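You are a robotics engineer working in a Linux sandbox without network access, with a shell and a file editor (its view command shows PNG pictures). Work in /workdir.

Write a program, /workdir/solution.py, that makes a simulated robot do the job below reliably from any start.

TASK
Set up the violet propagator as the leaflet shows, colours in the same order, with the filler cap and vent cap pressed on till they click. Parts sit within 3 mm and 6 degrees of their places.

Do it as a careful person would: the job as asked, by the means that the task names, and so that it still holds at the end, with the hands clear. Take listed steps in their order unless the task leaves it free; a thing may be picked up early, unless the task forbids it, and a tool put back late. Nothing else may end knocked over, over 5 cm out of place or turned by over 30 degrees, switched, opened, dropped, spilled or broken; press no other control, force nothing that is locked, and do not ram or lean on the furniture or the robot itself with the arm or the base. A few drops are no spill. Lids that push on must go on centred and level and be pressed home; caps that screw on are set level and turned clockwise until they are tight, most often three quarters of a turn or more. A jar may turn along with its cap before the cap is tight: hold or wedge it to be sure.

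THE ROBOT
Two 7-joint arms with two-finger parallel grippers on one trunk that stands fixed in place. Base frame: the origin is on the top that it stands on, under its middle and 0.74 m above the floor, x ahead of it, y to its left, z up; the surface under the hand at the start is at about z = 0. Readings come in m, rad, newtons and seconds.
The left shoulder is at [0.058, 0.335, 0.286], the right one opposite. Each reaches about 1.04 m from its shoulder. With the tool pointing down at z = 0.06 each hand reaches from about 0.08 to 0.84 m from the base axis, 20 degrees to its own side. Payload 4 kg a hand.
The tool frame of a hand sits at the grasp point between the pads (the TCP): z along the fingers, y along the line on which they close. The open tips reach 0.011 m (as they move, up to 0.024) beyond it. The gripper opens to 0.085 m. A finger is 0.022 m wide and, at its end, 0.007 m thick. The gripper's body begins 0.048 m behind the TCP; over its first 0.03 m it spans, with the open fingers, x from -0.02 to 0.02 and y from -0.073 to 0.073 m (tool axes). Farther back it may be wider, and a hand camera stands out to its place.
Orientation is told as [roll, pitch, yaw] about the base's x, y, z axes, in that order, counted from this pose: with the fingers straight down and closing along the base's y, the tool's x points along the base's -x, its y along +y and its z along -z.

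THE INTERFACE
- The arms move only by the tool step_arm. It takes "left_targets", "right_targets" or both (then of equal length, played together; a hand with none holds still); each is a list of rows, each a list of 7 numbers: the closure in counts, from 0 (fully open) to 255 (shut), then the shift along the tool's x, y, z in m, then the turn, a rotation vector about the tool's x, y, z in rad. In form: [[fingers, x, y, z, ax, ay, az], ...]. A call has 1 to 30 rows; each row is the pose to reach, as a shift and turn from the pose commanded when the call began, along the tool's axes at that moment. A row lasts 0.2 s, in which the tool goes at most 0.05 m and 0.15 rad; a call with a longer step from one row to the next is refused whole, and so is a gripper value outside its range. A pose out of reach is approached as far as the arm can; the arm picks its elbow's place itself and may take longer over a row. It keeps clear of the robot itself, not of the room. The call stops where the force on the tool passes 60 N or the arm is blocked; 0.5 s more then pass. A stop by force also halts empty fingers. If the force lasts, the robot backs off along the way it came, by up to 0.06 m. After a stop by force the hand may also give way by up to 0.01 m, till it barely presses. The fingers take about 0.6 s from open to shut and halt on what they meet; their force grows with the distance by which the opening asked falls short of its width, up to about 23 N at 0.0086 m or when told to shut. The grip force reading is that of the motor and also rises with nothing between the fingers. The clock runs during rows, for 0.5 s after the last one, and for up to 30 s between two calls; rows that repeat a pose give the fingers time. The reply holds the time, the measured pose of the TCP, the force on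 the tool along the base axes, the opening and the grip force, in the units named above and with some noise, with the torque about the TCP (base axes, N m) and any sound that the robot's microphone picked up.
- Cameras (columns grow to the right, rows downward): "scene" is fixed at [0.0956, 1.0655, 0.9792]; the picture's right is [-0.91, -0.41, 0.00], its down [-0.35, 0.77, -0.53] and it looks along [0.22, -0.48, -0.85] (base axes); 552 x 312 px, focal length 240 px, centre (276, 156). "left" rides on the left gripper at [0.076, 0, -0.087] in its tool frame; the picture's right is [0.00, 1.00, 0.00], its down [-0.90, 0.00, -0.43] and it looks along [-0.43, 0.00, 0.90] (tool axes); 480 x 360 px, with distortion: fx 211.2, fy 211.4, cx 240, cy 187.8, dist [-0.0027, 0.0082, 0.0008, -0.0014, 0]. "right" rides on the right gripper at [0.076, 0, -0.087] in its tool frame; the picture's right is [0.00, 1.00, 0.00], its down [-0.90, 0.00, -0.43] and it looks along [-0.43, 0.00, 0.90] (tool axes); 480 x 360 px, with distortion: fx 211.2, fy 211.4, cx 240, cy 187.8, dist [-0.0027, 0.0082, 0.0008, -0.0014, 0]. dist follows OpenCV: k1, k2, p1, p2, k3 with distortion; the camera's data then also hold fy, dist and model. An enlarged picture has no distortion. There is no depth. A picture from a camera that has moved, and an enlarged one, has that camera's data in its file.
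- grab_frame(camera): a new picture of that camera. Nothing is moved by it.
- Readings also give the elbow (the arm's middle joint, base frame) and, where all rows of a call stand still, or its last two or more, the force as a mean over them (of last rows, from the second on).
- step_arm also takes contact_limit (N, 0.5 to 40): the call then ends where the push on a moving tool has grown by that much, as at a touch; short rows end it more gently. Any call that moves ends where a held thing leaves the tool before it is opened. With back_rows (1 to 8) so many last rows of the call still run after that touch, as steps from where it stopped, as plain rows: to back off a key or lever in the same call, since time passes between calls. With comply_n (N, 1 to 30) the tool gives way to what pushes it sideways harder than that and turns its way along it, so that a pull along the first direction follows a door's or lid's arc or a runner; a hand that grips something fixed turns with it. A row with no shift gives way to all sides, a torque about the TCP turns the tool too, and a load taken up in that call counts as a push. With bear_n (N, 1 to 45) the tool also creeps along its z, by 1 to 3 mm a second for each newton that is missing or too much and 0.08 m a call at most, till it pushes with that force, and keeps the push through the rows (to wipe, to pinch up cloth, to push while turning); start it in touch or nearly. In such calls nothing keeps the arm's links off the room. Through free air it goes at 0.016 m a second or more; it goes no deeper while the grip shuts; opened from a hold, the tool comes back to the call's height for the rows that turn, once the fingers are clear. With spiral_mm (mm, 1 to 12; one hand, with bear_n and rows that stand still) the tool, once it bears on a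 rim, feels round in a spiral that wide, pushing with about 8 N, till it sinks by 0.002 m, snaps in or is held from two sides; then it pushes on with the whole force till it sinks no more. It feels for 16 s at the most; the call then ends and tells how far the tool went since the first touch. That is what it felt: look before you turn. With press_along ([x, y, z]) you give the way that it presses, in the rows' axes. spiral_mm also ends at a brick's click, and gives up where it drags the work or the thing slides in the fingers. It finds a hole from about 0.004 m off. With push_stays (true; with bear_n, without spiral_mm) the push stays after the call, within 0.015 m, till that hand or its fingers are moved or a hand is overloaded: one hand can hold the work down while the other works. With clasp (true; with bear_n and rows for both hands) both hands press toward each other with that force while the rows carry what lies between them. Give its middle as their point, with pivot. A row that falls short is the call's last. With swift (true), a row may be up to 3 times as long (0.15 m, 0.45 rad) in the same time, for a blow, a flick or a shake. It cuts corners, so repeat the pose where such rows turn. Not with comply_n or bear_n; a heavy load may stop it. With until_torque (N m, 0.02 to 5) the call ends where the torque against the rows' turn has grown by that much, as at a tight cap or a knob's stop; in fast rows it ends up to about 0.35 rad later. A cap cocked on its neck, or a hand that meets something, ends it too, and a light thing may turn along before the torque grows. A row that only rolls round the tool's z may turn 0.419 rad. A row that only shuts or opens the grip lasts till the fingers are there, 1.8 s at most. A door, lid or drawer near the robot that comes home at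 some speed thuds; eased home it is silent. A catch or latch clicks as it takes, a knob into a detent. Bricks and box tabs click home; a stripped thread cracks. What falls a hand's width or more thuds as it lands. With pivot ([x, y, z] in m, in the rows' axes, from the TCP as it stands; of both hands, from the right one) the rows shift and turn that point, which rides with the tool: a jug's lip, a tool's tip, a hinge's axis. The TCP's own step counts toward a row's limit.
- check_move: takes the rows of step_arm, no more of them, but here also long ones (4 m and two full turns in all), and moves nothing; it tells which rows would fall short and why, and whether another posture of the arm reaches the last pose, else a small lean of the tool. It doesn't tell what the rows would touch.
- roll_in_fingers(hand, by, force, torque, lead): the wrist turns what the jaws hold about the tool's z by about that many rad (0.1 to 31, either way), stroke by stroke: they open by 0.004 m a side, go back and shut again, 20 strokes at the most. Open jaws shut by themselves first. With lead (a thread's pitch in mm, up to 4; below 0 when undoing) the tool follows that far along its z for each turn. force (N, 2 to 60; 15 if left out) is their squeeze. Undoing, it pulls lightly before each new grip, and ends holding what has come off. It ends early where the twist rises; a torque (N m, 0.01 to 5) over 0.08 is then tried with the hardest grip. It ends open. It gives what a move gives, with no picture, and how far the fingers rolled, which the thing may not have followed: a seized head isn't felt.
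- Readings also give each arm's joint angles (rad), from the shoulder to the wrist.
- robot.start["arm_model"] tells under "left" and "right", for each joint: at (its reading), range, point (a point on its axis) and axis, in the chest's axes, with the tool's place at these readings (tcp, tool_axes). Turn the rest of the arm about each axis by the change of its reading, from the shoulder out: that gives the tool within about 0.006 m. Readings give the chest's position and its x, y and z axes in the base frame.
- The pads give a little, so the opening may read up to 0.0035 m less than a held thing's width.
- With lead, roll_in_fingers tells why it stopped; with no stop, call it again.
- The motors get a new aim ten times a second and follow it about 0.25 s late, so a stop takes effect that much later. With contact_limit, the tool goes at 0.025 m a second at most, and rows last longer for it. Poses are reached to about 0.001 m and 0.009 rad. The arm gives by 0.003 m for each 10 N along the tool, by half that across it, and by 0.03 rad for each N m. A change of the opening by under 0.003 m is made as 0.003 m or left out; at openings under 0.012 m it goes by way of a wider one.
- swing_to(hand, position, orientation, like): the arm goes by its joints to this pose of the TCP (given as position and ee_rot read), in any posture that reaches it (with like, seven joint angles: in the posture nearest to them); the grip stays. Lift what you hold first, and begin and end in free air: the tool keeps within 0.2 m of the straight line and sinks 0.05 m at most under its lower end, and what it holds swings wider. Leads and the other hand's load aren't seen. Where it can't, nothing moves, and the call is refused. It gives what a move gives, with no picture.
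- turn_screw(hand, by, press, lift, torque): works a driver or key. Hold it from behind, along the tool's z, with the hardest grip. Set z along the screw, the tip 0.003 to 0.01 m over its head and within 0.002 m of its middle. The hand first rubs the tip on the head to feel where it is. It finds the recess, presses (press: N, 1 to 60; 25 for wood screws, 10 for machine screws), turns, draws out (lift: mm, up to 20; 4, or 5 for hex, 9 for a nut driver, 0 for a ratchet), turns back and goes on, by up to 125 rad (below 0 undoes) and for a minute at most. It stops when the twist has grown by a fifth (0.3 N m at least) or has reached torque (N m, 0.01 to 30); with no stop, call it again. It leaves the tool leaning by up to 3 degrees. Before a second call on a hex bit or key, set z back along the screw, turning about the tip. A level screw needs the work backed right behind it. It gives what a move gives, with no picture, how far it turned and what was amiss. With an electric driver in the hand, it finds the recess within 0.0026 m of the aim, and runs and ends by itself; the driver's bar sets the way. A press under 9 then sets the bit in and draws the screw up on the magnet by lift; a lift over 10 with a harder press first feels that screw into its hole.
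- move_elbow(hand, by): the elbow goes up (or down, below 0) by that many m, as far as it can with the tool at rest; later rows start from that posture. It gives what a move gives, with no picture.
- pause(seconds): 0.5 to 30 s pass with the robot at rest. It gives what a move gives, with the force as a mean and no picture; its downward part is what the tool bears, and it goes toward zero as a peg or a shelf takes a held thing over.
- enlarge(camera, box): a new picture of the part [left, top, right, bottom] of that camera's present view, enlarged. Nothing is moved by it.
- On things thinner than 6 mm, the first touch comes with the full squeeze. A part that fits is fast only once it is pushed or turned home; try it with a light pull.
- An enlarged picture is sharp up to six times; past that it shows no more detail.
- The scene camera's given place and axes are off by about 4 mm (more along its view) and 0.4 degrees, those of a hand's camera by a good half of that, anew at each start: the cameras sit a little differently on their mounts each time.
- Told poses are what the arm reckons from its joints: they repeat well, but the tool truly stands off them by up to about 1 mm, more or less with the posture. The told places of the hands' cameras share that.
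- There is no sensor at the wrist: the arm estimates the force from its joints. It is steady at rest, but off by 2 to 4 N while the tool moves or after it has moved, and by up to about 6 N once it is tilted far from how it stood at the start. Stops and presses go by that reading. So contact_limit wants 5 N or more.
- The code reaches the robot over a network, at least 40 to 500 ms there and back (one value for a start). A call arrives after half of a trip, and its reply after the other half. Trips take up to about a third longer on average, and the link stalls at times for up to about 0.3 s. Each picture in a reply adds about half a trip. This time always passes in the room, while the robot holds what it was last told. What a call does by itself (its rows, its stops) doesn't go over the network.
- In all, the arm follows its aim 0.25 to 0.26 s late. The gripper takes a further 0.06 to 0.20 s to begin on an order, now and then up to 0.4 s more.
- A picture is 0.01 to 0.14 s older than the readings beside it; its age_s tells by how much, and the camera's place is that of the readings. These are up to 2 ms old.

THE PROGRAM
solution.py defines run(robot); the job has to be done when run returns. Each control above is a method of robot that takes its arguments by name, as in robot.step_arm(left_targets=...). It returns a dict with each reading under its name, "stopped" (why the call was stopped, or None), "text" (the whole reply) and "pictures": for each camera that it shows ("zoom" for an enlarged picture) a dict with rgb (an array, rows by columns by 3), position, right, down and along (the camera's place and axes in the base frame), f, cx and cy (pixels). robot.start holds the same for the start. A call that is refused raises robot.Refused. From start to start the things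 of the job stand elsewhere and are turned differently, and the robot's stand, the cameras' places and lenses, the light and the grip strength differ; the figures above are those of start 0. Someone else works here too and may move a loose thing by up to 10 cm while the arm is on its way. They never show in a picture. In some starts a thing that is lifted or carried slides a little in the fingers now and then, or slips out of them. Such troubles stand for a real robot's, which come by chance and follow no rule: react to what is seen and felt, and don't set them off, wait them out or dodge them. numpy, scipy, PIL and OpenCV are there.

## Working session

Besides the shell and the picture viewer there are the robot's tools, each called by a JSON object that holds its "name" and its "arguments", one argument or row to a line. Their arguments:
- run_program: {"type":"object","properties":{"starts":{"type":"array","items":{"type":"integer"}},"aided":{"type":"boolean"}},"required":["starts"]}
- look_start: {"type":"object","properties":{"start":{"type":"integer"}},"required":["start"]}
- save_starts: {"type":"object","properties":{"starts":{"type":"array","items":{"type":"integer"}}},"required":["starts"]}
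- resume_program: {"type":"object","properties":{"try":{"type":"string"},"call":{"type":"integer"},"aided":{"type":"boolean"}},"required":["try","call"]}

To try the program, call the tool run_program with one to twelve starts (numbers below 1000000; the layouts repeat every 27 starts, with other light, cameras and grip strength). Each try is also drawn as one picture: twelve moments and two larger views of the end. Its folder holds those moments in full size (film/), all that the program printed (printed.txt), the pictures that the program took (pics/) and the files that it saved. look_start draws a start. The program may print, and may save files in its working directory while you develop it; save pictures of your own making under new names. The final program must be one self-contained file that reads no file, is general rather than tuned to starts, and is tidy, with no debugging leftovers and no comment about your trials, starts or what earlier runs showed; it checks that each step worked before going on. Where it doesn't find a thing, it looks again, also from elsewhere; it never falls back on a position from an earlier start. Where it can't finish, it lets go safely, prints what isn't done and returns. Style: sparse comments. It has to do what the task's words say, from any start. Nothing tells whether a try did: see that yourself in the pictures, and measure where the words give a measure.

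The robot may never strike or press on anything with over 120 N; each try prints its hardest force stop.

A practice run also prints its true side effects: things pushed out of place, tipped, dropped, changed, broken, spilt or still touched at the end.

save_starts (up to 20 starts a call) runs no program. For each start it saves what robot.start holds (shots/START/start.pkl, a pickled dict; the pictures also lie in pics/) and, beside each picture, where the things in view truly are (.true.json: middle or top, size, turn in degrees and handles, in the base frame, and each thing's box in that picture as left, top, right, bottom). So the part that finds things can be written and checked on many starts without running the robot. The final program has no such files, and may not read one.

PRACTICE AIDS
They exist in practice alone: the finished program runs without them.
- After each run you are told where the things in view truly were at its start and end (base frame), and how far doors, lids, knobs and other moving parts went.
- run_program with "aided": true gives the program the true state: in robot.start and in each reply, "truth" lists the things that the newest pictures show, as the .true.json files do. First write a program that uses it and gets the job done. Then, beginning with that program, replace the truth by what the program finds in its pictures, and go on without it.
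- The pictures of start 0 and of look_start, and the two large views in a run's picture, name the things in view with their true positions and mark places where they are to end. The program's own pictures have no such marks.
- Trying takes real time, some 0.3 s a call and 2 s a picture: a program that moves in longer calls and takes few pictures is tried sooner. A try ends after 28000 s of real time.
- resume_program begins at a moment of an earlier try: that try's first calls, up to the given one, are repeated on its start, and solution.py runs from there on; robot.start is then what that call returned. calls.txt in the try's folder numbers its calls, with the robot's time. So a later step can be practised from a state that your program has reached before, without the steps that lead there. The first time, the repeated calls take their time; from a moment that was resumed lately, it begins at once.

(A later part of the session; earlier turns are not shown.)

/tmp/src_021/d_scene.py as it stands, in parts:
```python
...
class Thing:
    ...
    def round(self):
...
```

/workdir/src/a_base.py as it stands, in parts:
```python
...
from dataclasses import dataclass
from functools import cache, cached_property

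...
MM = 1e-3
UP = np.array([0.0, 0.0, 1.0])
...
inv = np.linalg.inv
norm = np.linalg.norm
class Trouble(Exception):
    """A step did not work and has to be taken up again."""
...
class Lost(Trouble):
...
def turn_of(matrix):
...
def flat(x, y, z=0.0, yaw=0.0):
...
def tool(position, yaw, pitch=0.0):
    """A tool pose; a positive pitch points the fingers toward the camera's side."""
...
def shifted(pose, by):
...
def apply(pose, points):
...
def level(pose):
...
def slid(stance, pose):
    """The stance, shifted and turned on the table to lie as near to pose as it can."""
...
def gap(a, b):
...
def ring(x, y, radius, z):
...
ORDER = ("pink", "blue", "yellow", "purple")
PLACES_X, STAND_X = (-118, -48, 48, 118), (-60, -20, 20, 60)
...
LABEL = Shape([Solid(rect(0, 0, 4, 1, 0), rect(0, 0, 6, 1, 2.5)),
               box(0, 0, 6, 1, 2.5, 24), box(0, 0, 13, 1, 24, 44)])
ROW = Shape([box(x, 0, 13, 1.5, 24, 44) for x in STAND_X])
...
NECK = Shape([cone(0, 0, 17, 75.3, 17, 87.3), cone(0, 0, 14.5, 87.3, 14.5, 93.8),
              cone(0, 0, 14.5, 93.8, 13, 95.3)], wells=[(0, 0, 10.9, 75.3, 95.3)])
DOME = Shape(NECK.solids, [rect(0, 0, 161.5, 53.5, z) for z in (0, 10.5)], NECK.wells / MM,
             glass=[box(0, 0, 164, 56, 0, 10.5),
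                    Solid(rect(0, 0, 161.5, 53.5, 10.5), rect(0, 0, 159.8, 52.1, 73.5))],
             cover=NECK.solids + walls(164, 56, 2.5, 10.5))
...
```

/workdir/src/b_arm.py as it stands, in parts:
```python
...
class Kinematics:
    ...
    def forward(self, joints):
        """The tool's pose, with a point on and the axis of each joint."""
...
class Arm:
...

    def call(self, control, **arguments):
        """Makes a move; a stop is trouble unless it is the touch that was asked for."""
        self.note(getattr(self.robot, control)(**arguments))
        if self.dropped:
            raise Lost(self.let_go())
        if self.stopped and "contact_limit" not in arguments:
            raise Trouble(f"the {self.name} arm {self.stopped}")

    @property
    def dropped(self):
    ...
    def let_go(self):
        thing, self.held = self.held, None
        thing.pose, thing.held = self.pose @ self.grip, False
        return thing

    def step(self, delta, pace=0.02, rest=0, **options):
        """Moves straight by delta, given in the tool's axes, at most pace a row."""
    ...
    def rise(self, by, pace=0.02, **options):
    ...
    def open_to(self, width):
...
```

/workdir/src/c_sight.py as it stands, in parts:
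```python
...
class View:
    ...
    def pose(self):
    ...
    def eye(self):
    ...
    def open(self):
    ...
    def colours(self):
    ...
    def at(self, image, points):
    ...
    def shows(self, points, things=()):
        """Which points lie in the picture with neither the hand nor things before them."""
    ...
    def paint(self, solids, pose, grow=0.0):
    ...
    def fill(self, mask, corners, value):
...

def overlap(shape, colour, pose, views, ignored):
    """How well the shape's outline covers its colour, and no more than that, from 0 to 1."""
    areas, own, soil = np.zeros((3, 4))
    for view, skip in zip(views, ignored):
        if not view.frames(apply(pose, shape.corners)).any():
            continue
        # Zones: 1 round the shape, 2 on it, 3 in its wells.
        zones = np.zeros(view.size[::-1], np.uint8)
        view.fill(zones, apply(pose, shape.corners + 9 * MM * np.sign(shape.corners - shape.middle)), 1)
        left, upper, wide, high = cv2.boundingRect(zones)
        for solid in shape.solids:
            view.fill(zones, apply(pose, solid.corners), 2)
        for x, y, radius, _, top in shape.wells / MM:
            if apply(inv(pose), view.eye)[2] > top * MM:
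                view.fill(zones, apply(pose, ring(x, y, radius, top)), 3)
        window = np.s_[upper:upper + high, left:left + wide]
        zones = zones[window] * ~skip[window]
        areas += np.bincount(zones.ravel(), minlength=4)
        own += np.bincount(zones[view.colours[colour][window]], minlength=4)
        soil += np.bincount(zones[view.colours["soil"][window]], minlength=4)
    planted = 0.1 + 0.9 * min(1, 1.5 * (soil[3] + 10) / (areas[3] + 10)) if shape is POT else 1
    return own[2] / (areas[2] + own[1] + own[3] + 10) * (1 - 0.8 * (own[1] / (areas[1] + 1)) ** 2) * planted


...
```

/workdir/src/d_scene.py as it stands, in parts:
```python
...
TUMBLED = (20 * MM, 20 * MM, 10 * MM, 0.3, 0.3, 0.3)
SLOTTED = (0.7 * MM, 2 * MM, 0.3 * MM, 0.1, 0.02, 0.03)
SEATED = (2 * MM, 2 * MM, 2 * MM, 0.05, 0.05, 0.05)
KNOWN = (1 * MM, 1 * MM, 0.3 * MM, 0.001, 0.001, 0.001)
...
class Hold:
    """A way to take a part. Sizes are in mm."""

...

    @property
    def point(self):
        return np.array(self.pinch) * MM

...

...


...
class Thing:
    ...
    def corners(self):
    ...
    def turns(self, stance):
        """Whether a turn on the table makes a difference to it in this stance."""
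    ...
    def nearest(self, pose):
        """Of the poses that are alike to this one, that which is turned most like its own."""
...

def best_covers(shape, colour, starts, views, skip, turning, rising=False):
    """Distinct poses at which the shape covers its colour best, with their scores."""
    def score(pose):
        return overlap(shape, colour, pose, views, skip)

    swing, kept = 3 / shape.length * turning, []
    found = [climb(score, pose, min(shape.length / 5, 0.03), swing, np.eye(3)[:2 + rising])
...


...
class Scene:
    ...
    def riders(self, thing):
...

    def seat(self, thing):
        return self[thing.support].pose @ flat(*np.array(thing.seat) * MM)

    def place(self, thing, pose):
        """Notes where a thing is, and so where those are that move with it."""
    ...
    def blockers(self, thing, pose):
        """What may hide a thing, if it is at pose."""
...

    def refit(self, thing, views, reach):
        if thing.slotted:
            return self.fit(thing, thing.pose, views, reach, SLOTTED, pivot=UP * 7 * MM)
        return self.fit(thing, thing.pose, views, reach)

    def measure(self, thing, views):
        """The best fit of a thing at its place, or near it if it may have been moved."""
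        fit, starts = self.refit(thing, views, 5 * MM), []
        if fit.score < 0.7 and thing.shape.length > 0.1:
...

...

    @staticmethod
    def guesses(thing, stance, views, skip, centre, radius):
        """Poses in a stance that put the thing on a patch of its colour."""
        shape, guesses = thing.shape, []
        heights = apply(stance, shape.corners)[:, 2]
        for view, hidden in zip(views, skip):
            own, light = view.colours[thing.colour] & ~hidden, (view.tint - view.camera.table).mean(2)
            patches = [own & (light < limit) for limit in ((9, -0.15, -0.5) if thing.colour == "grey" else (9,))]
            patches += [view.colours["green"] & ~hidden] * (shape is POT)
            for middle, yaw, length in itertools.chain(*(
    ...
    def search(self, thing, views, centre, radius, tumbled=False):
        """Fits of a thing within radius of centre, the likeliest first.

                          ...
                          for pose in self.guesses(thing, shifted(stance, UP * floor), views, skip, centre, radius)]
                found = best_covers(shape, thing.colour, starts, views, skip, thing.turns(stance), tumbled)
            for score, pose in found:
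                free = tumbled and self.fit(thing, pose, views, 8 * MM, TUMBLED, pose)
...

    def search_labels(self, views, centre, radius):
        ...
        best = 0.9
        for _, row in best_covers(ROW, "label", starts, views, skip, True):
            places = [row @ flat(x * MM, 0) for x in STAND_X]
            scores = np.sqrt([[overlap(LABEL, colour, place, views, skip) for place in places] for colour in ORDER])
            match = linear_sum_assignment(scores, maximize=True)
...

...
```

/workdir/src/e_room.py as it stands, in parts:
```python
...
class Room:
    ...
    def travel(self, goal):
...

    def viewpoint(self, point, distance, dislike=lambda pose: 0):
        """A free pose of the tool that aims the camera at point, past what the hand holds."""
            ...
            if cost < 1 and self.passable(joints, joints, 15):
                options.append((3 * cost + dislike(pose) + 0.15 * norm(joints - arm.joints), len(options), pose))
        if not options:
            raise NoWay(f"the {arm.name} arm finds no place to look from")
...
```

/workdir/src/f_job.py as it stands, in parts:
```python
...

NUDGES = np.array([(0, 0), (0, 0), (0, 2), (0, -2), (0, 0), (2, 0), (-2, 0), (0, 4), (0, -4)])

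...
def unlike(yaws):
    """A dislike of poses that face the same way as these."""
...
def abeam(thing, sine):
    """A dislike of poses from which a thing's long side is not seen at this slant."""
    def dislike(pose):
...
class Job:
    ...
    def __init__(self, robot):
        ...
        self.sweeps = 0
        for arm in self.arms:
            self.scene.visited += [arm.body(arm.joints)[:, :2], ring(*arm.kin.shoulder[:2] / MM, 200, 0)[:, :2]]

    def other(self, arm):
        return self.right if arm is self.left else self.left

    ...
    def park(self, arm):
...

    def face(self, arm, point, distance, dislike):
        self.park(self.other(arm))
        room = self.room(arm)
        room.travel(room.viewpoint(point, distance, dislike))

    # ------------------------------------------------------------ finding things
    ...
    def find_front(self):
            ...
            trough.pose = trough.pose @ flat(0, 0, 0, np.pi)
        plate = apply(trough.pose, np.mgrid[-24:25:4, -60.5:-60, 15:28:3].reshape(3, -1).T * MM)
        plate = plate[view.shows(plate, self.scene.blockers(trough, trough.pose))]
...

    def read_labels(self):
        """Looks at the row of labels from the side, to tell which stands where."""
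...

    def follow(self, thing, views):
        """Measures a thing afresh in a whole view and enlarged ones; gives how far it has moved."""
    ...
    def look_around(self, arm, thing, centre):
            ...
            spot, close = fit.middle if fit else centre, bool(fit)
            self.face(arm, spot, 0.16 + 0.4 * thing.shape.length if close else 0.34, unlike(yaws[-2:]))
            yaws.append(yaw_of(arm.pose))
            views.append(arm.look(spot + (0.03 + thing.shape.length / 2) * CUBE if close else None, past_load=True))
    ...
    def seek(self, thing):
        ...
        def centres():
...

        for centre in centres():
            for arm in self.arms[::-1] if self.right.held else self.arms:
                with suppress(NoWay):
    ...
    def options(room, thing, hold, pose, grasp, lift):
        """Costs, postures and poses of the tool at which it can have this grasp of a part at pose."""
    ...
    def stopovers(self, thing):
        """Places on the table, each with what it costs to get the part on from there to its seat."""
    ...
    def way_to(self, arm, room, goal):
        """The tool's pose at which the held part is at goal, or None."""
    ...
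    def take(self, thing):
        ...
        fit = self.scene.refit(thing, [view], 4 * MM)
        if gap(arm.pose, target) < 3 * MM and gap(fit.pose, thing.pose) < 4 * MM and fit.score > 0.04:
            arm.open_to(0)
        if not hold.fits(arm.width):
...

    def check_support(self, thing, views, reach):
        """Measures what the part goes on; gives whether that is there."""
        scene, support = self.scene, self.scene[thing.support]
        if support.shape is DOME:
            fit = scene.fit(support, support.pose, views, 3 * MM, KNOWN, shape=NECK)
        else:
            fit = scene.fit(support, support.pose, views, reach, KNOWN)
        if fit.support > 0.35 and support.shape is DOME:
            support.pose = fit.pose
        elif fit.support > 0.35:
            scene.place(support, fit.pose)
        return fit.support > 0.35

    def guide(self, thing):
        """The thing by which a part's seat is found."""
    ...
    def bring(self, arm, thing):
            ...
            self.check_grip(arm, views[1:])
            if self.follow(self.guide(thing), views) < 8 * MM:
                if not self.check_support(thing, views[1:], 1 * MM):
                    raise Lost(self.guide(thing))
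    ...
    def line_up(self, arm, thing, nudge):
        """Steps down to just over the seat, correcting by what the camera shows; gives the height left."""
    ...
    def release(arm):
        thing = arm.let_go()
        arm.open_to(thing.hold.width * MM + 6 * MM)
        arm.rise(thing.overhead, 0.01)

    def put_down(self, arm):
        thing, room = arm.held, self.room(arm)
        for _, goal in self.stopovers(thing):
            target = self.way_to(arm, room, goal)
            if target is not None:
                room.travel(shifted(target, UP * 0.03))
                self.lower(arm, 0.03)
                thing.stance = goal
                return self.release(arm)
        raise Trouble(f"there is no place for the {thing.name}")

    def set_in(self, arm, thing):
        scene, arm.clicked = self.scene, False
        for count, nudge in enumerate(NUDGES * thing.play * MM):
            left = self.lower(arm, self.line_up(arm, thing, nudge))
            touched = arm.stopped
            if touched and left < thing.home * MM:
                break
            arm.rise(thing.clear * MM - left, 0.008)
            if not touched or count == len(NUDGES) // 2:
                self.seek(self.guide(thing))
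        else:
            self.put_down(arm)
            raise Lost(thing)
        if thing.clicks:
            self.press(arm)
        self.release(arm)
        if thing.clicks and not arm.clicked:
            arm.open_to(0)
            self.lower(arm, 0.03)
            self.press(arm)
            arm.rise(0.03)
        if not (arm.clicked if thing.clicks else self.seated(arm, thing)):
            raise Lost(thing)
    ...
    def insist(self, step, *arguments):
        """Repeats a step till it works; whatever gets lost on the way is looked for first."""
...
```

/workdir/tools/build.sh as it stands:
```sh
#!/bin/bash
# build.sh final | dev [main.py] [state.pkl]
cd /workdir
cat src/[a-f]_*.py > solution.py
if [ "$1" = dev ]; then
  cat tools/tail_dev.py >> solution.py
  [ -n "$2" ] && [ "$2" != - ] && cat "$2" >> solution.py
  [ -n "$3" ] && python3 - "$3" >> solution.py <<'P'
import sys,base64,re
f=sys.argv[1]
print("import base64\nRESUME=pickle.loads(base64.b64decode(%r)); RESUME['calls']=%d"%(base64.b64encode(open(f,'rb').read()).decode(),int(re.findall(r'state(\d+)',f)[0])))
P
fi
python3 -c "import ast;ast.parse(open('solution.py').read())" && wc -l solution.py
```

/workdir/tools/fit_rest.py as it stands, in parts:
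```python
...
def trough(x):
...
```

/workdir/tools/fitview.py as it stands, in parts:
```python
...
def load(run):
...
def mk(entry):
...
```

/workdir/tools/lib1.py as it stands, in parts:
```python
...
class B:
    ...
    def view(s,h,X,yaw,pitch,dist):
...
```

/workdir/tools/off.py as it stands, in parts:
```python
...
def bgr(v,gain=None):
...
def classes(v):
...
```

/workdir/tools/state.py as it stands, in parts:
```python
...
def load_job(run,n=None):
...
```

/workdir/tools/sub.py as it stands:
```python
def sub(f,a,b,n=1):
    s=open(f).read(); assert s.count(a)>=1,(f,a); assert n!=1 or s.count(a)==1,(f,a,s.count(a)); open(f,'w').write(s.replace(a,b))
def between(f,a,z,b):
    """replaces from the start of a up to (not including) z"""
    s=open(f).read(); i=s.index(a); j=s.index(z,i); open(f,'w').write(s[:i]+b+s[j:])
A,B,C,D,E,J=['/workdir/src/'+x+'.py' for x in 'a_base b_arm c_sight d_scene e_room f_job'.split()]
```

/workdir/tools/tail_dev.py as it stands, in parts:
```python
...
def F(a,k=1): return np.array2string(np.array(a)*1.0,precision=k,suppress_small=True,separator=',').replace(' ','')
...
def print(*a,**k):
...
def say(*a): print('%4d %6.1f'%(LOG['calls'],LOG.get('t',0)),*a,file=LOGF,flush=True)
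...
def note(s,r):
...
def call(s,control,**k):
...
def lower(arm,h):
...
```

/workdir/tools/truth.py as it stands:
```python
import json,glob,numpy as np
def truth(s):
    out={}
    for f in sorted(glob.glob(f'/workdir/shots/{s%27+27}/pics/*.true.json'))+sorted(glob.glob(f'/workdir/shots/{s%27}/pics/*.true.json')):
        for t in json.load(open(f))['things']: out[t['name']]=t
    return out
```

```bash
cd /workdir && python3 - <<'P'
exec(open('/workdir/tools/sub.py').read())
# plate
between(J,"        plate = apply(trough.pose, np.mgrid[-24","    def read_labels",'''        wall = np.mgrid[-80:81:4, -60.5:-60, 15:28:3].reshape(3, -1).T * MM
        wall = wall[view.shows(apply(trough.pose, wall), self.scene.blockers(trough, trough.pose))]
        light, aside = view.at(view.tint.mean(2), apply(trough.pose, wall)), np.abs(wall[:, 0])
        plate, beside = light[aside < 0.025], light[aside > 0.045]
        if min(len(plate), len(beside)) < 10:
            raise Trouble("the trough's wall is hidden")
        if np.median(plate) < np.median(beside) + 0.4:
            trough.pose = trough.pose @ flat(0, 0, 0, np.pi)

''')
# slotted labels
between(D,"    def refit(self","    def measure(",'''    def refit(self, thing, views, reach):
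        if not thing.slotted:
            return self.fit(thing, thing.pose, views, reach)
        slots = [thing.nearest(self["stand"].pose @ flat(x * MM, 0) @ thing.upright) for x in STAND_X]
        slot = next((slot for slot in slots if gap(slot, thing.pose) < 0.015), slid(thing.stance, thing.pose))
        return self.fit(thing, slot, views, max(reach, 5 * MM), SLOTTED, slot, pivot=UP * 7 * MM)

''')
sub(D,"SLOTTED = (0.7 * MM, 2 * MM, 0.3 * MM, 0.1, 0.02, 0.03)","SLOTTED = (1 * MM, 1.2 * MM, 0.3 * MM, 0.1, 0.02, 0.04)")
sub(J,"""        if gap(arm.pose, target) < 3 * MM and gap(fit.pose, thing.pose) < 4 * MM and fit.score > 0.04:
""","""        moved = norm(apply(fit.pose, hold.point) - apply(thing.pose, hold.point))
        if gap(arm.pose, target) < 3 * MM and moved < 4 * MM and fit.score > 0.04:
""")
# open after a drop, spiral
between(B,"    def call(self","    @property\n    def dropped",'''    def call(self, control, **arguments):
        """Makes a move; a stop is trouble unless it is the touch that was asked for."""
        self.note(getattr(self.robot, control)(**arguments))
        if self.dropped:
            raise Lost(self.let_go())
        if self.stopped and not arguments.keys() & {"contact_limit", "spiral_mm"}:
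            raise Trouble(f"the {self.name} arm {self.stopped}")

''')
sub(B,"""        thing.pose, thing.held = self.pose @ self.grip, False
        return thing
""","""        thing.pose, thing.held = self.pose @ self.grip, False
        self.open_to(thing.hold.width * MM + 6 * MM)
        return thing
""")
sub(J,"""        thing = arm.let_go()
        arm.open_to(thing.hold.width * MM + 6 * MM)
        arm.rise(thing.overhead, 0.01)
""","""        arm.rise(arm.let_go().overhead, 0.01)
""")
sub(J,'''    @staticmethod
    def press(arm):''','''    @staticmethod
    def feel(arm):
        """Feels about on a rim till the load sinks in; gives how far it sank."""
        height = arm.pose[2, 3]
        arm.step(np.eye(4), rest=2, bear_n=10, spiral_mm=5, press_along=(-arm.pose[2, :3]).tolist())
        return height - arm.pose[2, 3]

    @staticmethod
    def press(arm):''')
sub(J,"""            touched = arm.stopped
""","""            touched = arm.stopped
            if touched and thing.blind and thing.home * MM < left < (thing.entry + 3) * MM:
                left -= self.feel(arm)
""")
# neck as guide
between(J,"    def check_support(self","    def guide(",'''    def check_support(self, thing, views, reach):
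        """Measures what the part goes on; gives whether that is there."""
        scene, support = self.scene, self.scene[thing.support]
        if support.shape is DOME:
            fit = scene.fit(support, support.pose, views, 7 * MM, (4 * MM, 4 * MM) + KNOWN[2:], shape=NECK)
        else:
            fit = scene.fit(support, support.pose, views, reach, KNOWN)
        there = fit.support > (0.5 if support.shape is DOME else 0.35)
        if there:
            scene.place(support, fit.pose)
        return there

''')
sub(J,"""            if self.follow(self.guide(thing), views) < 8 * MM:
""","""            if thing.support == "dome" or self.follow(self.guide(thing), views) < 8 * MM:
""")
# load-aware overlap
sub(C,'''def overlap(shape, colour, pose, views, ignored):
    """How well the shape's outline covers its colour, and no more than that, from 0 to 1."""''','''def overlap(shape, colour, views, ignored, pose, load=()):
    """How well the shape's outline covers its colour, and no more than that, from 0 to 1.

    load holds the corners of bodies that stand on the shape and hide it.
    """''')
sub(C,"""        window = np.s_[upper""","""        for corners in load:
            view.fill(zones, apply(pose, corners), 0)
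        window = np.s_[upper""")
sub(D,'''def best_covers(shape, colour, starts, views, skip, turning, rising=False):
    """Distinct poses at which the shape covers its colour best, with their scores."""
    def score(pose):
        return overlap(shape, colour, pose, views, skip)

''','''def best_covers(shape, score, starts, turning, rising=False):
    """Distinct poses at which the shape covers its colour best, with their scores."""
''')
sub(D,"""                found = best_covers(shape, thing.colour, starts, views, skip, thing.turns(stance), tumbled)
""","""                cover = partial(overlap, shape, thing.colour, views, skip, load=self.load(thing))
                found = best_covers(shape, cover, starts, thing.turns(stance), tumbled)
""")
sub(D,"""best_covers(ROW, "label", starts, views, skip, True):""","""best_covers(ROW, partial(overlap, ROW, "label", views, skip), starts, True):""")
sub(D,"overlap(LABEL, colour, place, views, skip)","overlap(LABEL, colour, views, skip, place)")
sub(D,'''    def seat(self, thing):''','''    def load(self, thing):
        """The corners of what has been set on a thing, as far as it stands out of it."""
        top = thing.shape.solids[0].corners[:, 2].max()
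        return [np.maximum(apply(inv(thing.pose) @ other.pose, solid.corners), (-1, -1, top))
                for other in self.riders(thing) if other.done for solid in other.shape.bulk]

    def seat(self, thing):''')
sub(A,"from functools import cache, cached_property","from functools import cache, cached_property, partial")
P
grep -n "overlap(\|best_covers(" src/*.py tools/t_*.py | cut -c1-150; cat tools/off.py | head -30; cat tools/state.py | head -30
```

```text
src/c_sight.py:249:def overlap(shape, colour, views, ignored, pose, load=()):
src/d_scene.py:158:def best_covers(shape, score, starts, turning, rising=False):
src/d_scene.py:372:                found = best_covers(shape, cover, starts, thing.turns(stance), tumbled)
src/d_scene.py:401:        for _, row in best_covers(ROW, partial(overlap, ROW, "label", views, skip), starts, True):
src/d_scene.py:403:            scores = np.sqrt([[overlap(LABEL, colour, views, skip, place) for place in places] for colour in ORDER])
import sys,pickle,glob,os
sys.path.insert(0,'/workdir/tools')
from truth import truth
from mont import mont
for f in sorted(glob.glob('/workdir/src/[a-f]_*.py')): exec(compile(open(f).read(),f,'exec'),globals())
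SURV=[0,4,7,9,12,16,21,23,24,25]
NAMES={'trough':'water trough','holder':'pot holder','dome':'clear dome','filler cap':'filler cap','vent cap':'vent cap',**{c+' pot':c+' pot' for c in ORDER},**{c+' label':c+' plant label' for c in ORDER}}
def tpose(t): return flat(*t['centre'][:2],t['foot_top_z'][0],np.radians(t['yaw']))
def survey(s): return pickle.load(open(glob.glob(f'/workdir/runs/*_start{s}/survey.pkl')[-1],'rb'))
def load_views(s):
    m,c,log=survey(s); cam=Camera(); V=[View(p,cam,OPEN) for p in log]
    g=np.mgrid[0.1:0.45:0.01,0.1:0.7:0.01].reshape(2,-1).T; sp=np.c_[g,0*g[:,0]]; t=np.vstack([v.at(v.tint,sp[v.shows(sp)]) for v in V]); cam.table=np.median(t[t[:,0]-t[:,2]>.15],0)
    return cam,V
def bgr(v,gain=None):
    a=(v.tone**2-4)[...,::-1]
    return np.clip(a*(gain or 140/np.percentile(a,75)),0,255).astype(np.uint8).copy()
def classes(v):
    im=np.zeros(v.tone.shape,np.uint8)
    for k,c in dict(wood=(60,90,120),grey=(90,90,90),green=(0,160,0),blue=(255,60,0),purple=(200,0,130),pink=(200,150,255),red=(0,0,255),yellow=(0,255,255)).items(): im[v.colours[k]]=c
    im[~v.open]//=4
    return im
def draw(v,fits,im=None):
    im=bgr(v) if im is None else im
    for f in fits:
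        d=norm(f.pose[:3,3]-v.eye)
        p,a=f.shape.edge_points(apply(inv(f.pose),v.eye),max(5*d/v.f,.5*MM)); p=apply(f.pose,p)
        p=p[v.shows(p,f.blockers)]
        for u in v.project(p): cv2.circle(im,tuple(np.round(u*16).astype(int)),11,(255,255,0),-1,cv2.LINE_AA,4)
    return im
import sys
from off import *
class Fake:
    class Refused(Exception): pass
    def __init__(s,start): s.start=start
def load_job(run,n=None):
    d=glob.glob(f'/workdir/runs/{run}*')[0]; s=int(d.split('start')[-1])
    f=sorted(glob.glob(d+'/state*.pkl'))[-1] if n is None else d+'/state%03d.pkl'%n
    st=pickle.load(open(f,'rb'))
    start=pickle.load(open(f'/workdir/shots/{s if s<39 else s%27}/start.pkl','rb')); start['arm_model']=st['model'] or start['arm_model']
    job=Job(Fake(start))
    for n,x in st['things'].items(): vars(job.scene[n]).update(x)
    vars(job.scene).update(st['scene'])
    for n,k in st.get('holds',{}).items(): job.scene[n].hold=job.scene[n].holds[k]
    for a,x in zip(job.arms,st['arms']):
        vars(a.camera).update(x['cam']); a.closure=x['closure']; a.held=x['held'] and job.scene[x['held']]; a.grip=x['grip']
        if 'joints' in x: a.joints,a.width=x['joints'],x['width']; a.pose=a.kin.forward(a.joints)[0]
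    return job
def map_of(job,arm=0):
    r=job.room(job.arms[arm]); h=r.heights[0][600:1700,700:2500]
    im=cv2.applyColorMap(np.clip(h*1.5,0,255).astype(np.uint8),cv2.COLORMAP_TURBO); im[h==0]=30
    g=np.mgrid[0:1100:10,0:1800:10].reshape(2,-1).T; p=(g+(600,700))*MM+r.CORNER
    for u in g[(p@r.walls[:,:2].T+r.walls[:,2]).max(1)>0]: im[u[0]:u[0]+4,u[1]:u[1]+4]=140
    return cv2.resize(im[::-1,::-1],None,fx=.36,fy=.36,interpolation=cv2.INTER_AREA)
if __name__=='__main__':
    cv2.imwrite('/workdir/v/f.png',mont([map_of(load_job(r)) for r in sys.argv[1:]],2,1,sys.argv[1:]))
```

```bash
cd /workdir/tools && cat > t_seek.py <<'P'
from state import *
from fitview import load,mk
import re,time
for run,n in (('029_start149',405),('029_start151',299),('029_start152',371)):
    T=open(glob.glob(f'/workdir/runs/{run}/log.txt')[0]).read().split('SEEK trough',1)[1]
    ks=[int(k) for k in re.findall(r'search#(\d+) trough',T)]; L=load(run); seen=set(); c=0
    for k in ks:
        ids=tuple(L[k][0])
        if ids in seen or c>=6: continue
        seen.add(ids); c+=1
        job=load_job(run,n); S=job.scene; tr=S['trough']; V,f=mk(L[k])
        arm=job.left
        if arm.held: arm.held.pose=V[-1].tool@arm.grip
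        for v in V:
            if arm.held: v.open=v.open&~v.paint(arm.held.shape.cover,v.tool@arm.grip,2*MM)
        t=time.time(); R=S.search(tr,V,tr.middle,0.3)
        print(run[-3:],k,len(V),'dist %.2f'%norm(V[-1].eye-tr.middle),[('%.2f sup %.2f'%(f.score,f.support),np.round((f.middle-tr.middle)[:2]/MM).tolist()) for f in R[:2]],'%.1fs'%(time.time()-t))
P
python3 t_seek.py
```

```text
149 434 3 dist 0.35 [('0.00 sup 0.19', [-46.0, 60.0])] 0.2s
149 435 5 dist 0.47 [('0.20 sup 0.67', [-3.0, 4.0]), ('0.05 sup 0.44', [72.0, 23.0])] 2.1s
149 438 1 dist 0.51 [] 0.0s
149 440 2 dist 0.51 [] 0.0s
149 441 1 dist 0.44 [('0.03 sup 0.35', [-82.0, -16.0])] 0.1s
149 443 2 dist 0.50 [('0.04 sup 0.38', [-90.0, -18.0])] 0.3s
151 411 1 dist 0.35 [('0.00 sup 0.15', [76.0, 53.0])] 0.1s
151 412 2 dist 0.35 [('0.02 sup 0.41', [115.0, 84.0])] 0.2s
151 414 3 dist 0.34 [('0.00 sup 0.24', [-111.0, 108.0]), ('0.00 sup 0.23', [63.0, 202.0])] 1.3s
151 417 1 dist 0.37 [('0.00 sup 0.25', [117.0, 90.0]), ('0.00 sup 0.23', [-36.0, 140.0])] 0.3s
151 418 2 dist 0.37 [('0.00 sup 0.36', [70.0, 2.0]), ('0.00 sup 0.15', [-40.0, 138.0])] 0.6s
151 421 3 dist 0.37 [('0.00 sup 0.31', [73.0, -112.0]), ('0.00 sup 0.27', [74.0, -30.0])] 1.2s
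152 591 1 dist 0.37 [('0.00 sup 0.17', [-72.0, 98.0])] 0.1s
152 592 2 dist 0.37 [('0.00 sup 0.17', [-72.0, 98.0])] 0.1s
152 593 3 dist 0.32 [('0.00 sup 0.16', [-77.0, 97.0])] 0.2s
152 594 4 dist 0.30 [('0.12 sup 0.53', [1.0, 1.0]), ('0.01 sup 0.25', [-10.0, 140.0])] 0.8s
152 595 5 dist 0.30 [('0.04 sup 0.36', [2.0, 2.0]), ('0.01 sup 0.26', [-8.0, 134.0])] 1.1s
152 596 1 dist 0.55 [('0.20 sup 0.63', [2.0, 14.0])] 0.1s
```

```bash
cd /workdir/tools && cat > t.py <<'P'
from fitview import *
ims=[]
for run,ks in (('029_start149',[434]),('029_start151',[414]),('029_start152',[595])):
    L=load(run)
    for k in ks:
        V,f=mk(L[k])
        ims+=[cv2.resize(bgr(v),(400,300)) for v in V[-3:]]
        ims[-1]=np.hstack([ims[-1],cv2.resize(classes(V[-1]),(400,300))])
cv2.imwrite('/workdir/v/f.png',np.vstack([np.hstack(ims[i:i+3]) for i in range(0,9,3)]))
P
python3 t.py
```

```text
(no output)
```

View /workdir/v/f.png

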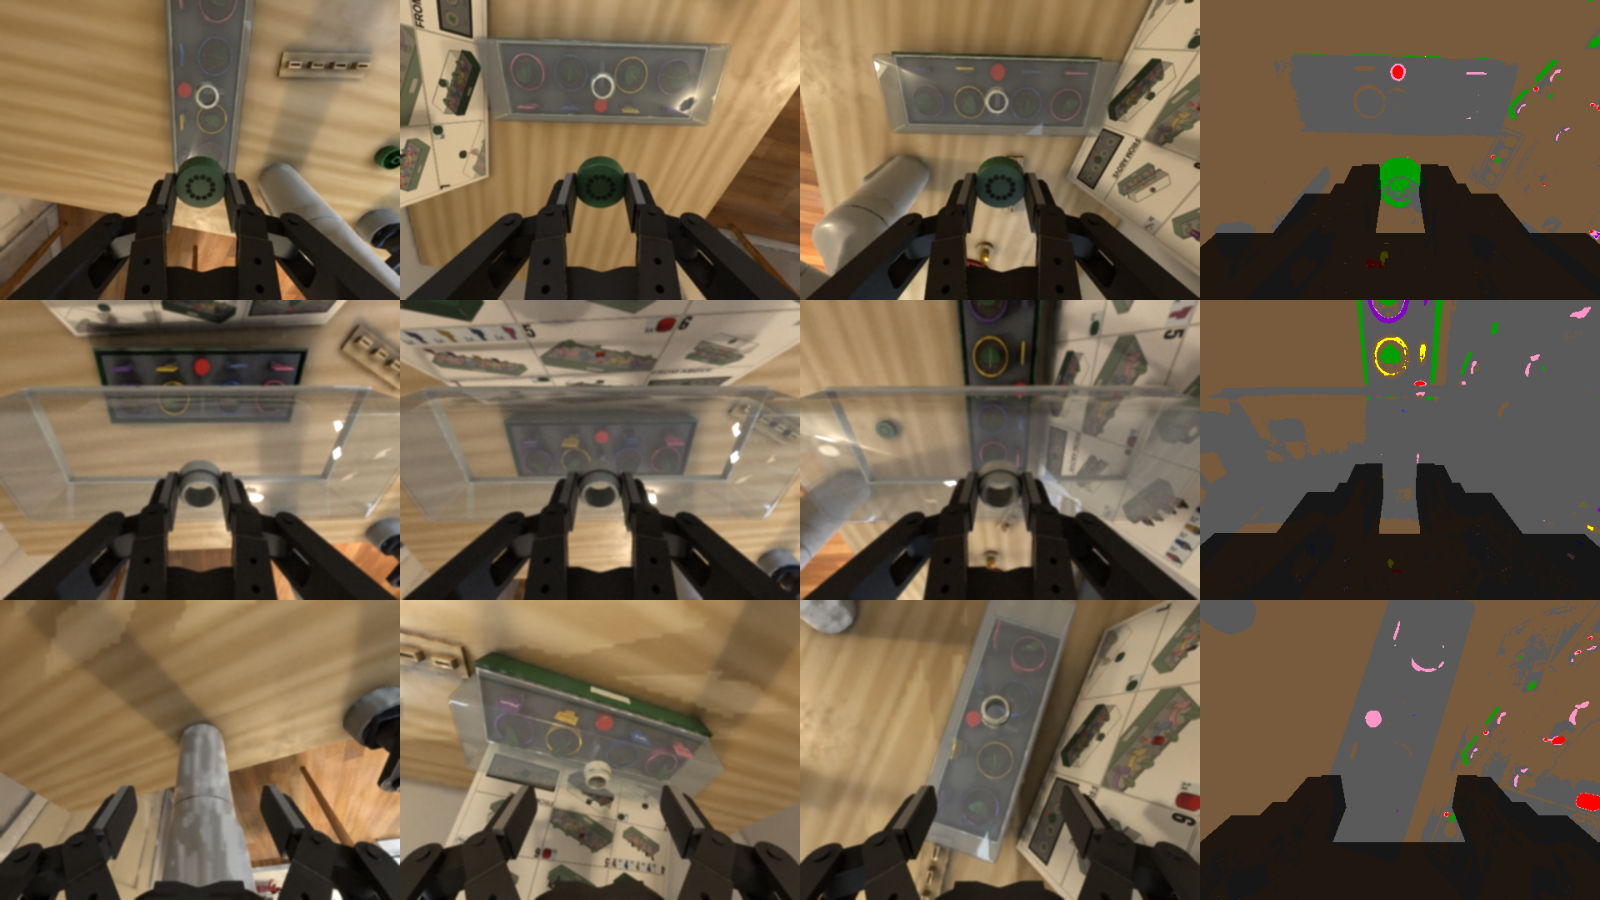

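```bash
cd /workdir && python3 - <<'P'
import glob,re
for d in sorted(glob.glob('runs/0*')):
    try: L=open(d+'/log.txt').read().splitlines()
    except: continue
    if int(d[5:8]) in (23,24,25,26,27,28,30): continue
    cur='prep'; out=[]
    for l in L:
        if m:=re.search(r'PLAN (.*?) (left|right)',l): cur=m[1]
        if m:=re.search(r'measure#\S+ (.*?) score (\S+).*chg \[(.*?)\]',l):
            v=[float(x) for x in m[3].split(',')]; n=(v[0]**2+v[1]**2)**.5
            if n>12: out.append('%s@%s:%.0f(%s)'%(m[1],cur,n,m[2]))
        if m:=re.search(r'SEEK (.*)',l):
            s='SEEK '+m[1]+'@'+cur
            if s not in out: out.append(s)
    if out: print(d[5:],out[:7])
P
```

```text
022_start120 ['trough@vent cap:113(0.45)', 'SEEK vent cap@vent cap', 'vent cap@vent cap:18(0.07)', 'vent cap@vent cap:46(0.01)']
022_start122 ['dome@dome:32(0.00)', 'SEEK dome@dome']
029_start147 ['dome@dome:69(0.52)']
029_start149 ['SEEK blue pot@blue pot', 'SEEK trough@vent cap']
029_start150 ['SEEK blue pot@blue pot', 'SEEK filler cap@filler cap']
029_start151 ['SEEK trough@dome']
029_start152 ['holder@holder:75(0.52)', 'SEEK blue label@blue label', 'SEEK trough@vent cap']
```

```bash
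cd /workdir/tools && cat > t.py <<'P'
from state import *
from fitview import load,mk
import re,time
for d in sorted(glob.glob('/workdir/runs/02[29]*')):
    run=d.split('/')[-1]; T=open(d+'/log.txt').read()
    if 'take dome' not in T: continue
    n=int(re.search(r'(\d+) +\S+ STATE after take dome',T)[1]); k=int(re.search(r'measure#(\d+) trough',T.split('take dome')[1])[1])
    job=load_job(run,n); S=job.scene; tr=S['trough']; V,f=mk(load(run)[k]); S['dome'].pose=V[0].tool@job.left.grip
    S.place(tr,f.pose); fi=S['filler cap']; o=[]
    for v in V:
        p=apply(fi.pose,ring(0,0,6,16)); sh=v.shows(p,S.blockers(fi,fi.pose))
        if sh.sum(): t=v.tint-v.camera.table; o.append('%d r%.1f p%.1f %.2f'%(sh.sum(),v.at(v.colours['red'],p[sh]).mean(),v.at(v.colours['pink'],p[sh]).mean(),v.at(t[...,0]-t[...,1],p[sh]).mean()))
    p0=tr.pose; sc=[]
    for dx,dy in ((0,0),(40,0),(-70,0),(0,40),(0,-60),(50,50)):
        S.place(tr,p0@flat(dx*MM,dy*MM)); m=S.measure(tr,V); h=S.fit(S['holder'],level(m.pose@inv(tr.pose))@S['holder'].pose,V,2*MM,KNOWN)
        sc.append('%.2f/h%.2f@%d'%(m.score,h.support,gap(m.pose,p0)/MM))
    print(run[-3:],o,sc)
P
python3 t.py
```

```text
120 ['32 r0.0 p1.0 0.42', '32 r0.0 p1.0 0.43'] ['0.51/h0.77@0', '0.26/h0.45@7', '0.15/h0.38@62', '0.05/h0.21@44', '0.07/h0.16@43', '0.09/h0.38@125']
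122 [] ['0.21/h0.55@0', '0.05/h0.26@43', '0.06/h0.31@48', '0.07/h0.44@18', '0.01/h0.25@66', '0.00/h0.06@79']
130 ['32 r0.0 p1.0 0.36'] ['0.63/h0.75@0', '0.23/h0.47@12', '0.12/h0.39@67', '0.12/h0.48@120', '0.07/h0.19@52', '0.12/h0.48@120']
147 ['32 r0.0 p1.0 0.37', '32 r0.0 p1.0 0.38'] ['0.58/h0.68@0', '0.25/h0.37@7', '0.15/h0.26@53', '0.04/h0.22@44', '0.08/h0.14@41', '0.01/h0.10@48']
148 ['32 r0.0 p1.0 0.35', '32 r0.0 p1.0 0.37'] ['0.50/h0.63@0', '0.19/h0.38@10', '0.11/h0.32@64', '0.06/h0.22@45', '0.06/h0.19@45', '0.06/h0.20@45']
149 [] ['0.44/h0.76@0', '0.08/h0.34@43', '0.05/h0.26@71', '0.18/h0.58@18', '0.02/h0.20@69', '0.00/h0.06@86']
150 ['32 r0.5 p0.5 0.32'] ['0.40/h0.64@0', '0.20/h0.52@10', '0.10/h0.35@64', '0.10/h0.36@50', '0.10/h0.36@50', '0.10/h0.36@50']
151 ['32 r0.0 p0.0 0.02'] ['0.49/h0.74@0', '0.20/h0.59@10', '0.13/h0.38@50', '0.09/h0.33@34', '0.05/h0.39@79', '0.03/h0.10@64']
152 ['32 r0.0 p1.0 0.27'] ['0.36/h0.62@0', '0.20/h0.50@9', '0.09/h0.31@46', '0.08/h0.25@38', '0.10/h0.47@12', '0.10/h0.47@12']
```

```bash
cd /workdir && python3 - <<'P'
exec(open('/workdir/tools/sub.py').read())
sub(J,"""            self.face(arm, spot, 0.16 + 0.4 * thing.shape.length if close else 0.34, unlike(yaws[-2:]))
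""","""            dislikes = [unlike(yaws[-2:])] + ([abeam(thing, 0.7)] if self.scene.load(thing) else [])
            self.face(arm, spot, 0.16 + 0.4 * thing.shape.length if close else 0.34, *dislikes)
""")
sub(J,"""    def face(self, arm, point, distance, dislike):
        self.park(self.other(arm))
        room = self.room(arm)
        room.travel(room.viewpoint(point, distance, dislike))
""","""    def face(self, arm, point, distance, *dislikes):
        self.park(self.other(arm))
        room = self.room(arm)
        room.travel(room.viewpoint(point, distance, dislikes))
""")
sub(E,"dislike=lambda pose: 0):","dislikes):")
sub(E,"""                options.append((3 * cost + dislike(pose) + 0.15 * norm(joints - arm.joints), len(options), pose))
""","""                cost = 3 * cost + sum(dislike(pose) for dislike in dislikes) + 0.15 * norm(joints - arm.joints)
                options.append((cost, len(options), pose))
""")
sub(J,"""        for centre in centres():
""","""        for arm in self.arms:
            if arm.held and arm.held.blind:
                self.put_down(arm)
        for centre in centres():
""")
between(J,"    def put_down(self","        if thing.clicks:\n            self.press",'''    def put_down(self, arm):
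        thing, room, height = arm.held, self.room(arm), arm.held.clear * MM
        for _, goal in self.stopovers(thing):
            target = self.way_to(arm, room, goal)
            if target is not None:
                room.travel(shifted(target, UP * height))
                left = self.lower(arm, height)
                if left < 0.01:
                    thing.stance = goal
                    return self.release(arm)
                arm.rise(height - left)
        raise Trouble(f"there is no place for the {thing.name}")

    def sink(self, arm, thing):
        """Lowers the part till it bears in its seat; where it meets the seat's edge, it is tried again."""
        for nudge in NUDGES[:3 if thing.blind else None] * thing.play * MM:
            left = self.lower(arm, self.line_up(arm, thing, nudge))
            astray = not arm.stopped or left > (thing.entry + 5) * MM
            if thing.blind and not astray and left > thing.home * MM:
                left -= self.feel(arm)
            if left < thing.home * MM and not astray:
                return
            arm.rise(thing.clear * MM - left, 0.008)
            if astray:
                raise Lost(self.guide(thing))
        self.guide(thing).lost = True
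        self.put_down(arm)
        raise Lost(thing)

    def set_in(self, arm, thing):
        scene, arm.clicked = self.scene, False
        self.sink(arm, thing)
''')
sub(J,"NUDGES = np.array([(0, 0), (0, 0), (0, 2), (0, -2), (0, 0), (2, 0), (-2, 0), (0, 4), (0, -4)])","NUDGES = np.array([(0, 0), (0, 0), (0, 2), (0, -2), (2, 0), (-2, 0), (0, 4), (0, -4)])")
P
cat >> tools/tail_dev.py <<'P'
def mislead(job,dx,dy,yaw):
    t=job.scene['trough']; job.scene.place(t,t.pose@flat(dx*MM,dy*MM,0,np.radians(yaw))); job.scene.visited.pop(); say('MISLEAD',dx,dy,yaw)
P
cat > v/m1.py <<'P'
def MAIN(job):
    mislead(job,70,-50,10); job.insist(job.install,job.scene['dome'])
    mislead(job,-60,-60,-12); job.insist(job.install,job.scene['vent cap'])
P
grep -n "STATE after" runs/029_start149/log.txt | tail -7 | cut -c1-60; tools/build.sh dev v/m1.py runs/029_start149/state$(grep "STATE after take dome" runs/029_start149/log.txt | awk '{print $1}').pkl
```

```text
269: 322  633.0 STATE after take purple label
288: 336  649.6 STATE after set_in purple label
297: 347  663.4 STATE after take filler cap
310: 358  683.1 STATE after set_in filler cap
319: 370  699.6 STATE after take dome
336: 394  732.1 STATE after set_in dome
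345: 405  745.5 STATE after take vent cap
2047 solution.py
```

{"name": "resume_program", "arguments": {
  "try": "029_start149",
  "call": 370
}}

```text
start 149: the program ran to its end; ended at 903 s after 104 calls; force stops 0; side effects: none; picture: runs/031_start149/film.png
truly, at the start (base frame, m): water trough middle [0.216, 0.56, 0.024], turned -166.0 degrees; pot holder middle [0.283, 0.915, 0.034], turned -3.0 degrees; pink pot middle [0.208, 0.228, 0.037], turned -48.0 degrees; pink plant label middle [0.318, 0.34, 0.03], turned -76.0 degrees; blue pot middle [0.173, 0.414, 0.037], turned -1.0 degrees; blue plant label middle [0.299, 0.417, 0.03], turned -76.0 degrees; yellow pot middle [0.412, 0.255, 0.037], turned 130.0 degrees; yellow plant label middle [0.328, 0.301, 0.03], turned -76.0 degrees; purple pot middle [0.203, 0.338, 0.037], turned -18.0 degrees; purple plant label middle [0.307, 0.378, 0.03], turned -76.0 degrees; clear dome middle [0.361, 1.062, 0.048], turned 5.0 degrees; filler cap middle [0.266, 0.725, 0.008], turned -76.0 degrees; vent cap middle [0.116, 0.727, 0.007], turned -110.0 degrees; hanger hook middle [0.295, 0.115, 0.071], turned -90.0 degrees; feeder leaflet middle [0.514, -0.19, 0.133], turned -90.0 degrees; perch ring middle [0.26, -0.045, 0.006], turned -90.0 degrees
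truly, at the end (base frame, m): water trough middle [0.216, 0.559, 0.024], turned -166.0 degrees; pot holder middle [0.216, 0.56, 0.038], turned -166.0 degrees; pink pot middle [0.334, 0.575, 0.048], turned 29.0 degrees; pink plant label middle [0.321, 0.625, 0.066], turned 14.0 degrees; blue pot middle [0.267, 0.558, 0.048], turned -157.0 degrees; blue plant label middle [0.255, 0.607, 0.066], turned 14.0 degrees; yellow pot middle [0.174, 0.536, 0.048], turned -163.0 degrees; yellow plant label middle [0.161, 0.585, 0.066], turned 14.0 degrees; purple pot middle [0.105, 0.52, 0.048], turned 111.0 degrees; purple plant label middle [0.093, 0.567, 0.066], turned 14.0 degrees; clear dome middle [0.215, 0.559, 0.088], turned 14.0 degrees; filler cap middle [0.208, 0.594, 0.052], turned -76.0 degrees; vent cap middle [0.215, 0.559, 0.134], turned -159.0 degrees; nectar dish middle [0.25, -0.27, 0.048], turned -90.0 degrees
Trying again: the trough is not where it was.
Trying again: the trough is not where it was.
The propagator is set up.
```

```bash
cd /workdir && cat > tools/last.sh <<'P'
#!/bin/bash
# last.sh [n] : digest of the newest run
d=$(ls -d /workdir/runs/* | tail -1)
grep -E "${2:-##|STOP|LEFT|GAVE|Error|measure|REFUSED|PRINT|SEEK|search|MISLEAD|FUMBLE|PLAN|PUT_DOWN|SEAT|spiral|heard}" $d/log.txt | awk '!(/search/ && $1==p){print} /search/{p=$1}' | sed -E 's/ +/ /g; s/\{[^}]*\}//; s/ tilt 0//; s/\]\[[-0-9.,]*\]$/]/' | cut -c1-135 | head -${1:-45}
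P
chmod +x tools/last.sh; tools/last.sh
```

```text
 370 699.6 MISLEAD 70 -50 10
 376 711.5 measure#5 trough score 0.02 sup 0.27 col 1.00 at [155.,594.5,0.] -156.2 chg [-17.2,6.5,-0.4]
 376 711.5 PRINT Trying again: the trough is not where it was.
 376 711.5 SEEK trough
 376 711.5 PUT_DOWN left
 380 738.3 LEFT 0.7 of 70.0 dome
 384 744.5 search#11 trough score 0.09 sup 0.61 col 0.42 at [255.3,568.9,-0.] 13.7 
 387 751.2 search#12 trough score 0.35 sup 0.87 col 0.47 at [214.2,560.8,0.4] 13.6 
 389 753.0 search#14 trough score 0.35 sup 0.86 col 0.47 at [214.3,560.7,0.4] 13.6 
 392 761.5 search#16 trough score 0.34 sup 0.90 col 0.43 at [215.,560.5,0.9] 13.8 
 392 761.5 PLAN dome left hold 0 yaw -90 pitch -0 inpart 0 0.2s
 396 767.1 measure#18 dome score 0.51 sup 0.80 col 1.00 at [235.9,892.3,0.] 0.0 chg [-0.7,0.6,-0.8]
 407 780.4 measure#42 trough score 0.58 sup 0.83 col 1.00 at [214.7,560.2,0.] -166.3 chg [0.3,0.2,-0.8]
 418 791.7 LEFT 9.1 of 13.2 dome
 419 803.4 l step_arm  moved [-1.6,-1.2,-8.6] z 141.0 F [-0.1,-1.5,0.8] w 32.8 stopped in row 3 (left hand): it sank and bears again, o
 423 805.9 SEAT dome True
 423 805.9 MISLEAD -60 -60 -12
 423 805.9 PLAN vent cap left hold 0 yaw -84 pitch -17 inpart 17 1.1s
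 428 813.0 measure#53 vent cap score 0.81 sup 0.95 col 0.89 at [114.7,727.3,0.6] 140.1 chg [0.9,-1.6,0.5]
 438 823.7 PRINT Trying again: the trough is not where it was.
 438 823.7 SEEK trough
 438 823.7 PUT_DOWN left
 441 847.2 LEFT 0.9 of 62.0 vent cap
 445 851.9 search#60 trough score 0.25 sup 0.67 col 1.00 at [213.9,558.5,0.] 13.8 
 448 858.6 search#61 trough score 0.24 sup 0.67 col 1.00 at [213.7,559.9,0.5] 13.7 
 450 860.1 search#62 trough score 0.23 sup 0.66 col 1.00 at [213.6,559.9,0.5] 13.7 
 450 860.1 PLAN vent cap left hold 0 yaw 165 pitch -0 inpart 0 0.9s
 456 868.7 measure#63 vent cap score 0.77 sup 0.94 col 0.86 at [196.3,819.8,0.8] 118.0 chg [0.7,1.2,0.]
 468 885.1 LEFT 2.2 of 14.0 vent cap
 469 887.8 l step_arm  moved [0.3,0.3,-3.7] z 149.4 F [-2.8,-3.6,23.1] w 37.6 heard: snap
 474 902.7 PRINT The propagator is set up.
```

```bash
cd /workdir && cat >> tools/tail_dev.py <<'P'
SWING_DROPS={}
_swing=Arm.swing
def swing(s,joints):
    far=s.held and SWING_DROPS.get(s.held.name)
    if not far: return _swing(s,joints)
    d=gap(s.pose,s.kin.forward(joints)[0])
    if d<far:
        SWING_DROPS[s.held.name]=max(far-d,.02); return _swing(s,joints)
    del SWING_DROPS[s.held.name]
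    e=inv(s.pose)@s.kin.forward(s.joints+far/d*(joints-s.joints))[0]; way=np.r_[e[:3,3],turn_of(e)]
    n=max(3,int(far/.025)+1,int(norm(way[3:])/.13)+1); c=round(np.interp(s.held.hold.width+8,(0,4.4,18.4,52.4,85.1),(255,240,200,100,0)))
    rows=[[255 if k<n-1 else c,*map(float,way*k/n)] for k in range(1,n+1)]+[[c,*map(float,way)]]*2+[[255,*map(float,way)]]*4
    say('FUMBLE',s.held.name,'at',F((s.pose@e@s.grip)[:3,3]/MM,0)); s.call('step_arm',**{s.name+'_targets':rows[-30:]})
P
cat > v/m2.py <<'P'
def MAIN(job):
    rng=np.random.default_rng(int(abs(job.scene['trough'].pose[1,3])*1e6))
    names=['holder',rng.choice(ORDER)+' pot',rng.choice(ORDER)+' label','filler cap','dome','vent cap']
    for n in names: SWING_DROPS[n]=rng.uniform(.03,.14)
    false=[rng.choice(ORDER)+' pot',rng.choice(ORDER)+' label']
    for t in job.scene.things.values():
        if t.support:
            if t.name in false and t.name not in names:
                a=rng.uniform(0,7); mislead(job,70*np.cos(a),70*np.sin(a),rng.uniform(-12,12))
            job.insist(job.install,t)
P
tools/build.sh dev v/m2.py
```

```text
2065 solution.py
```

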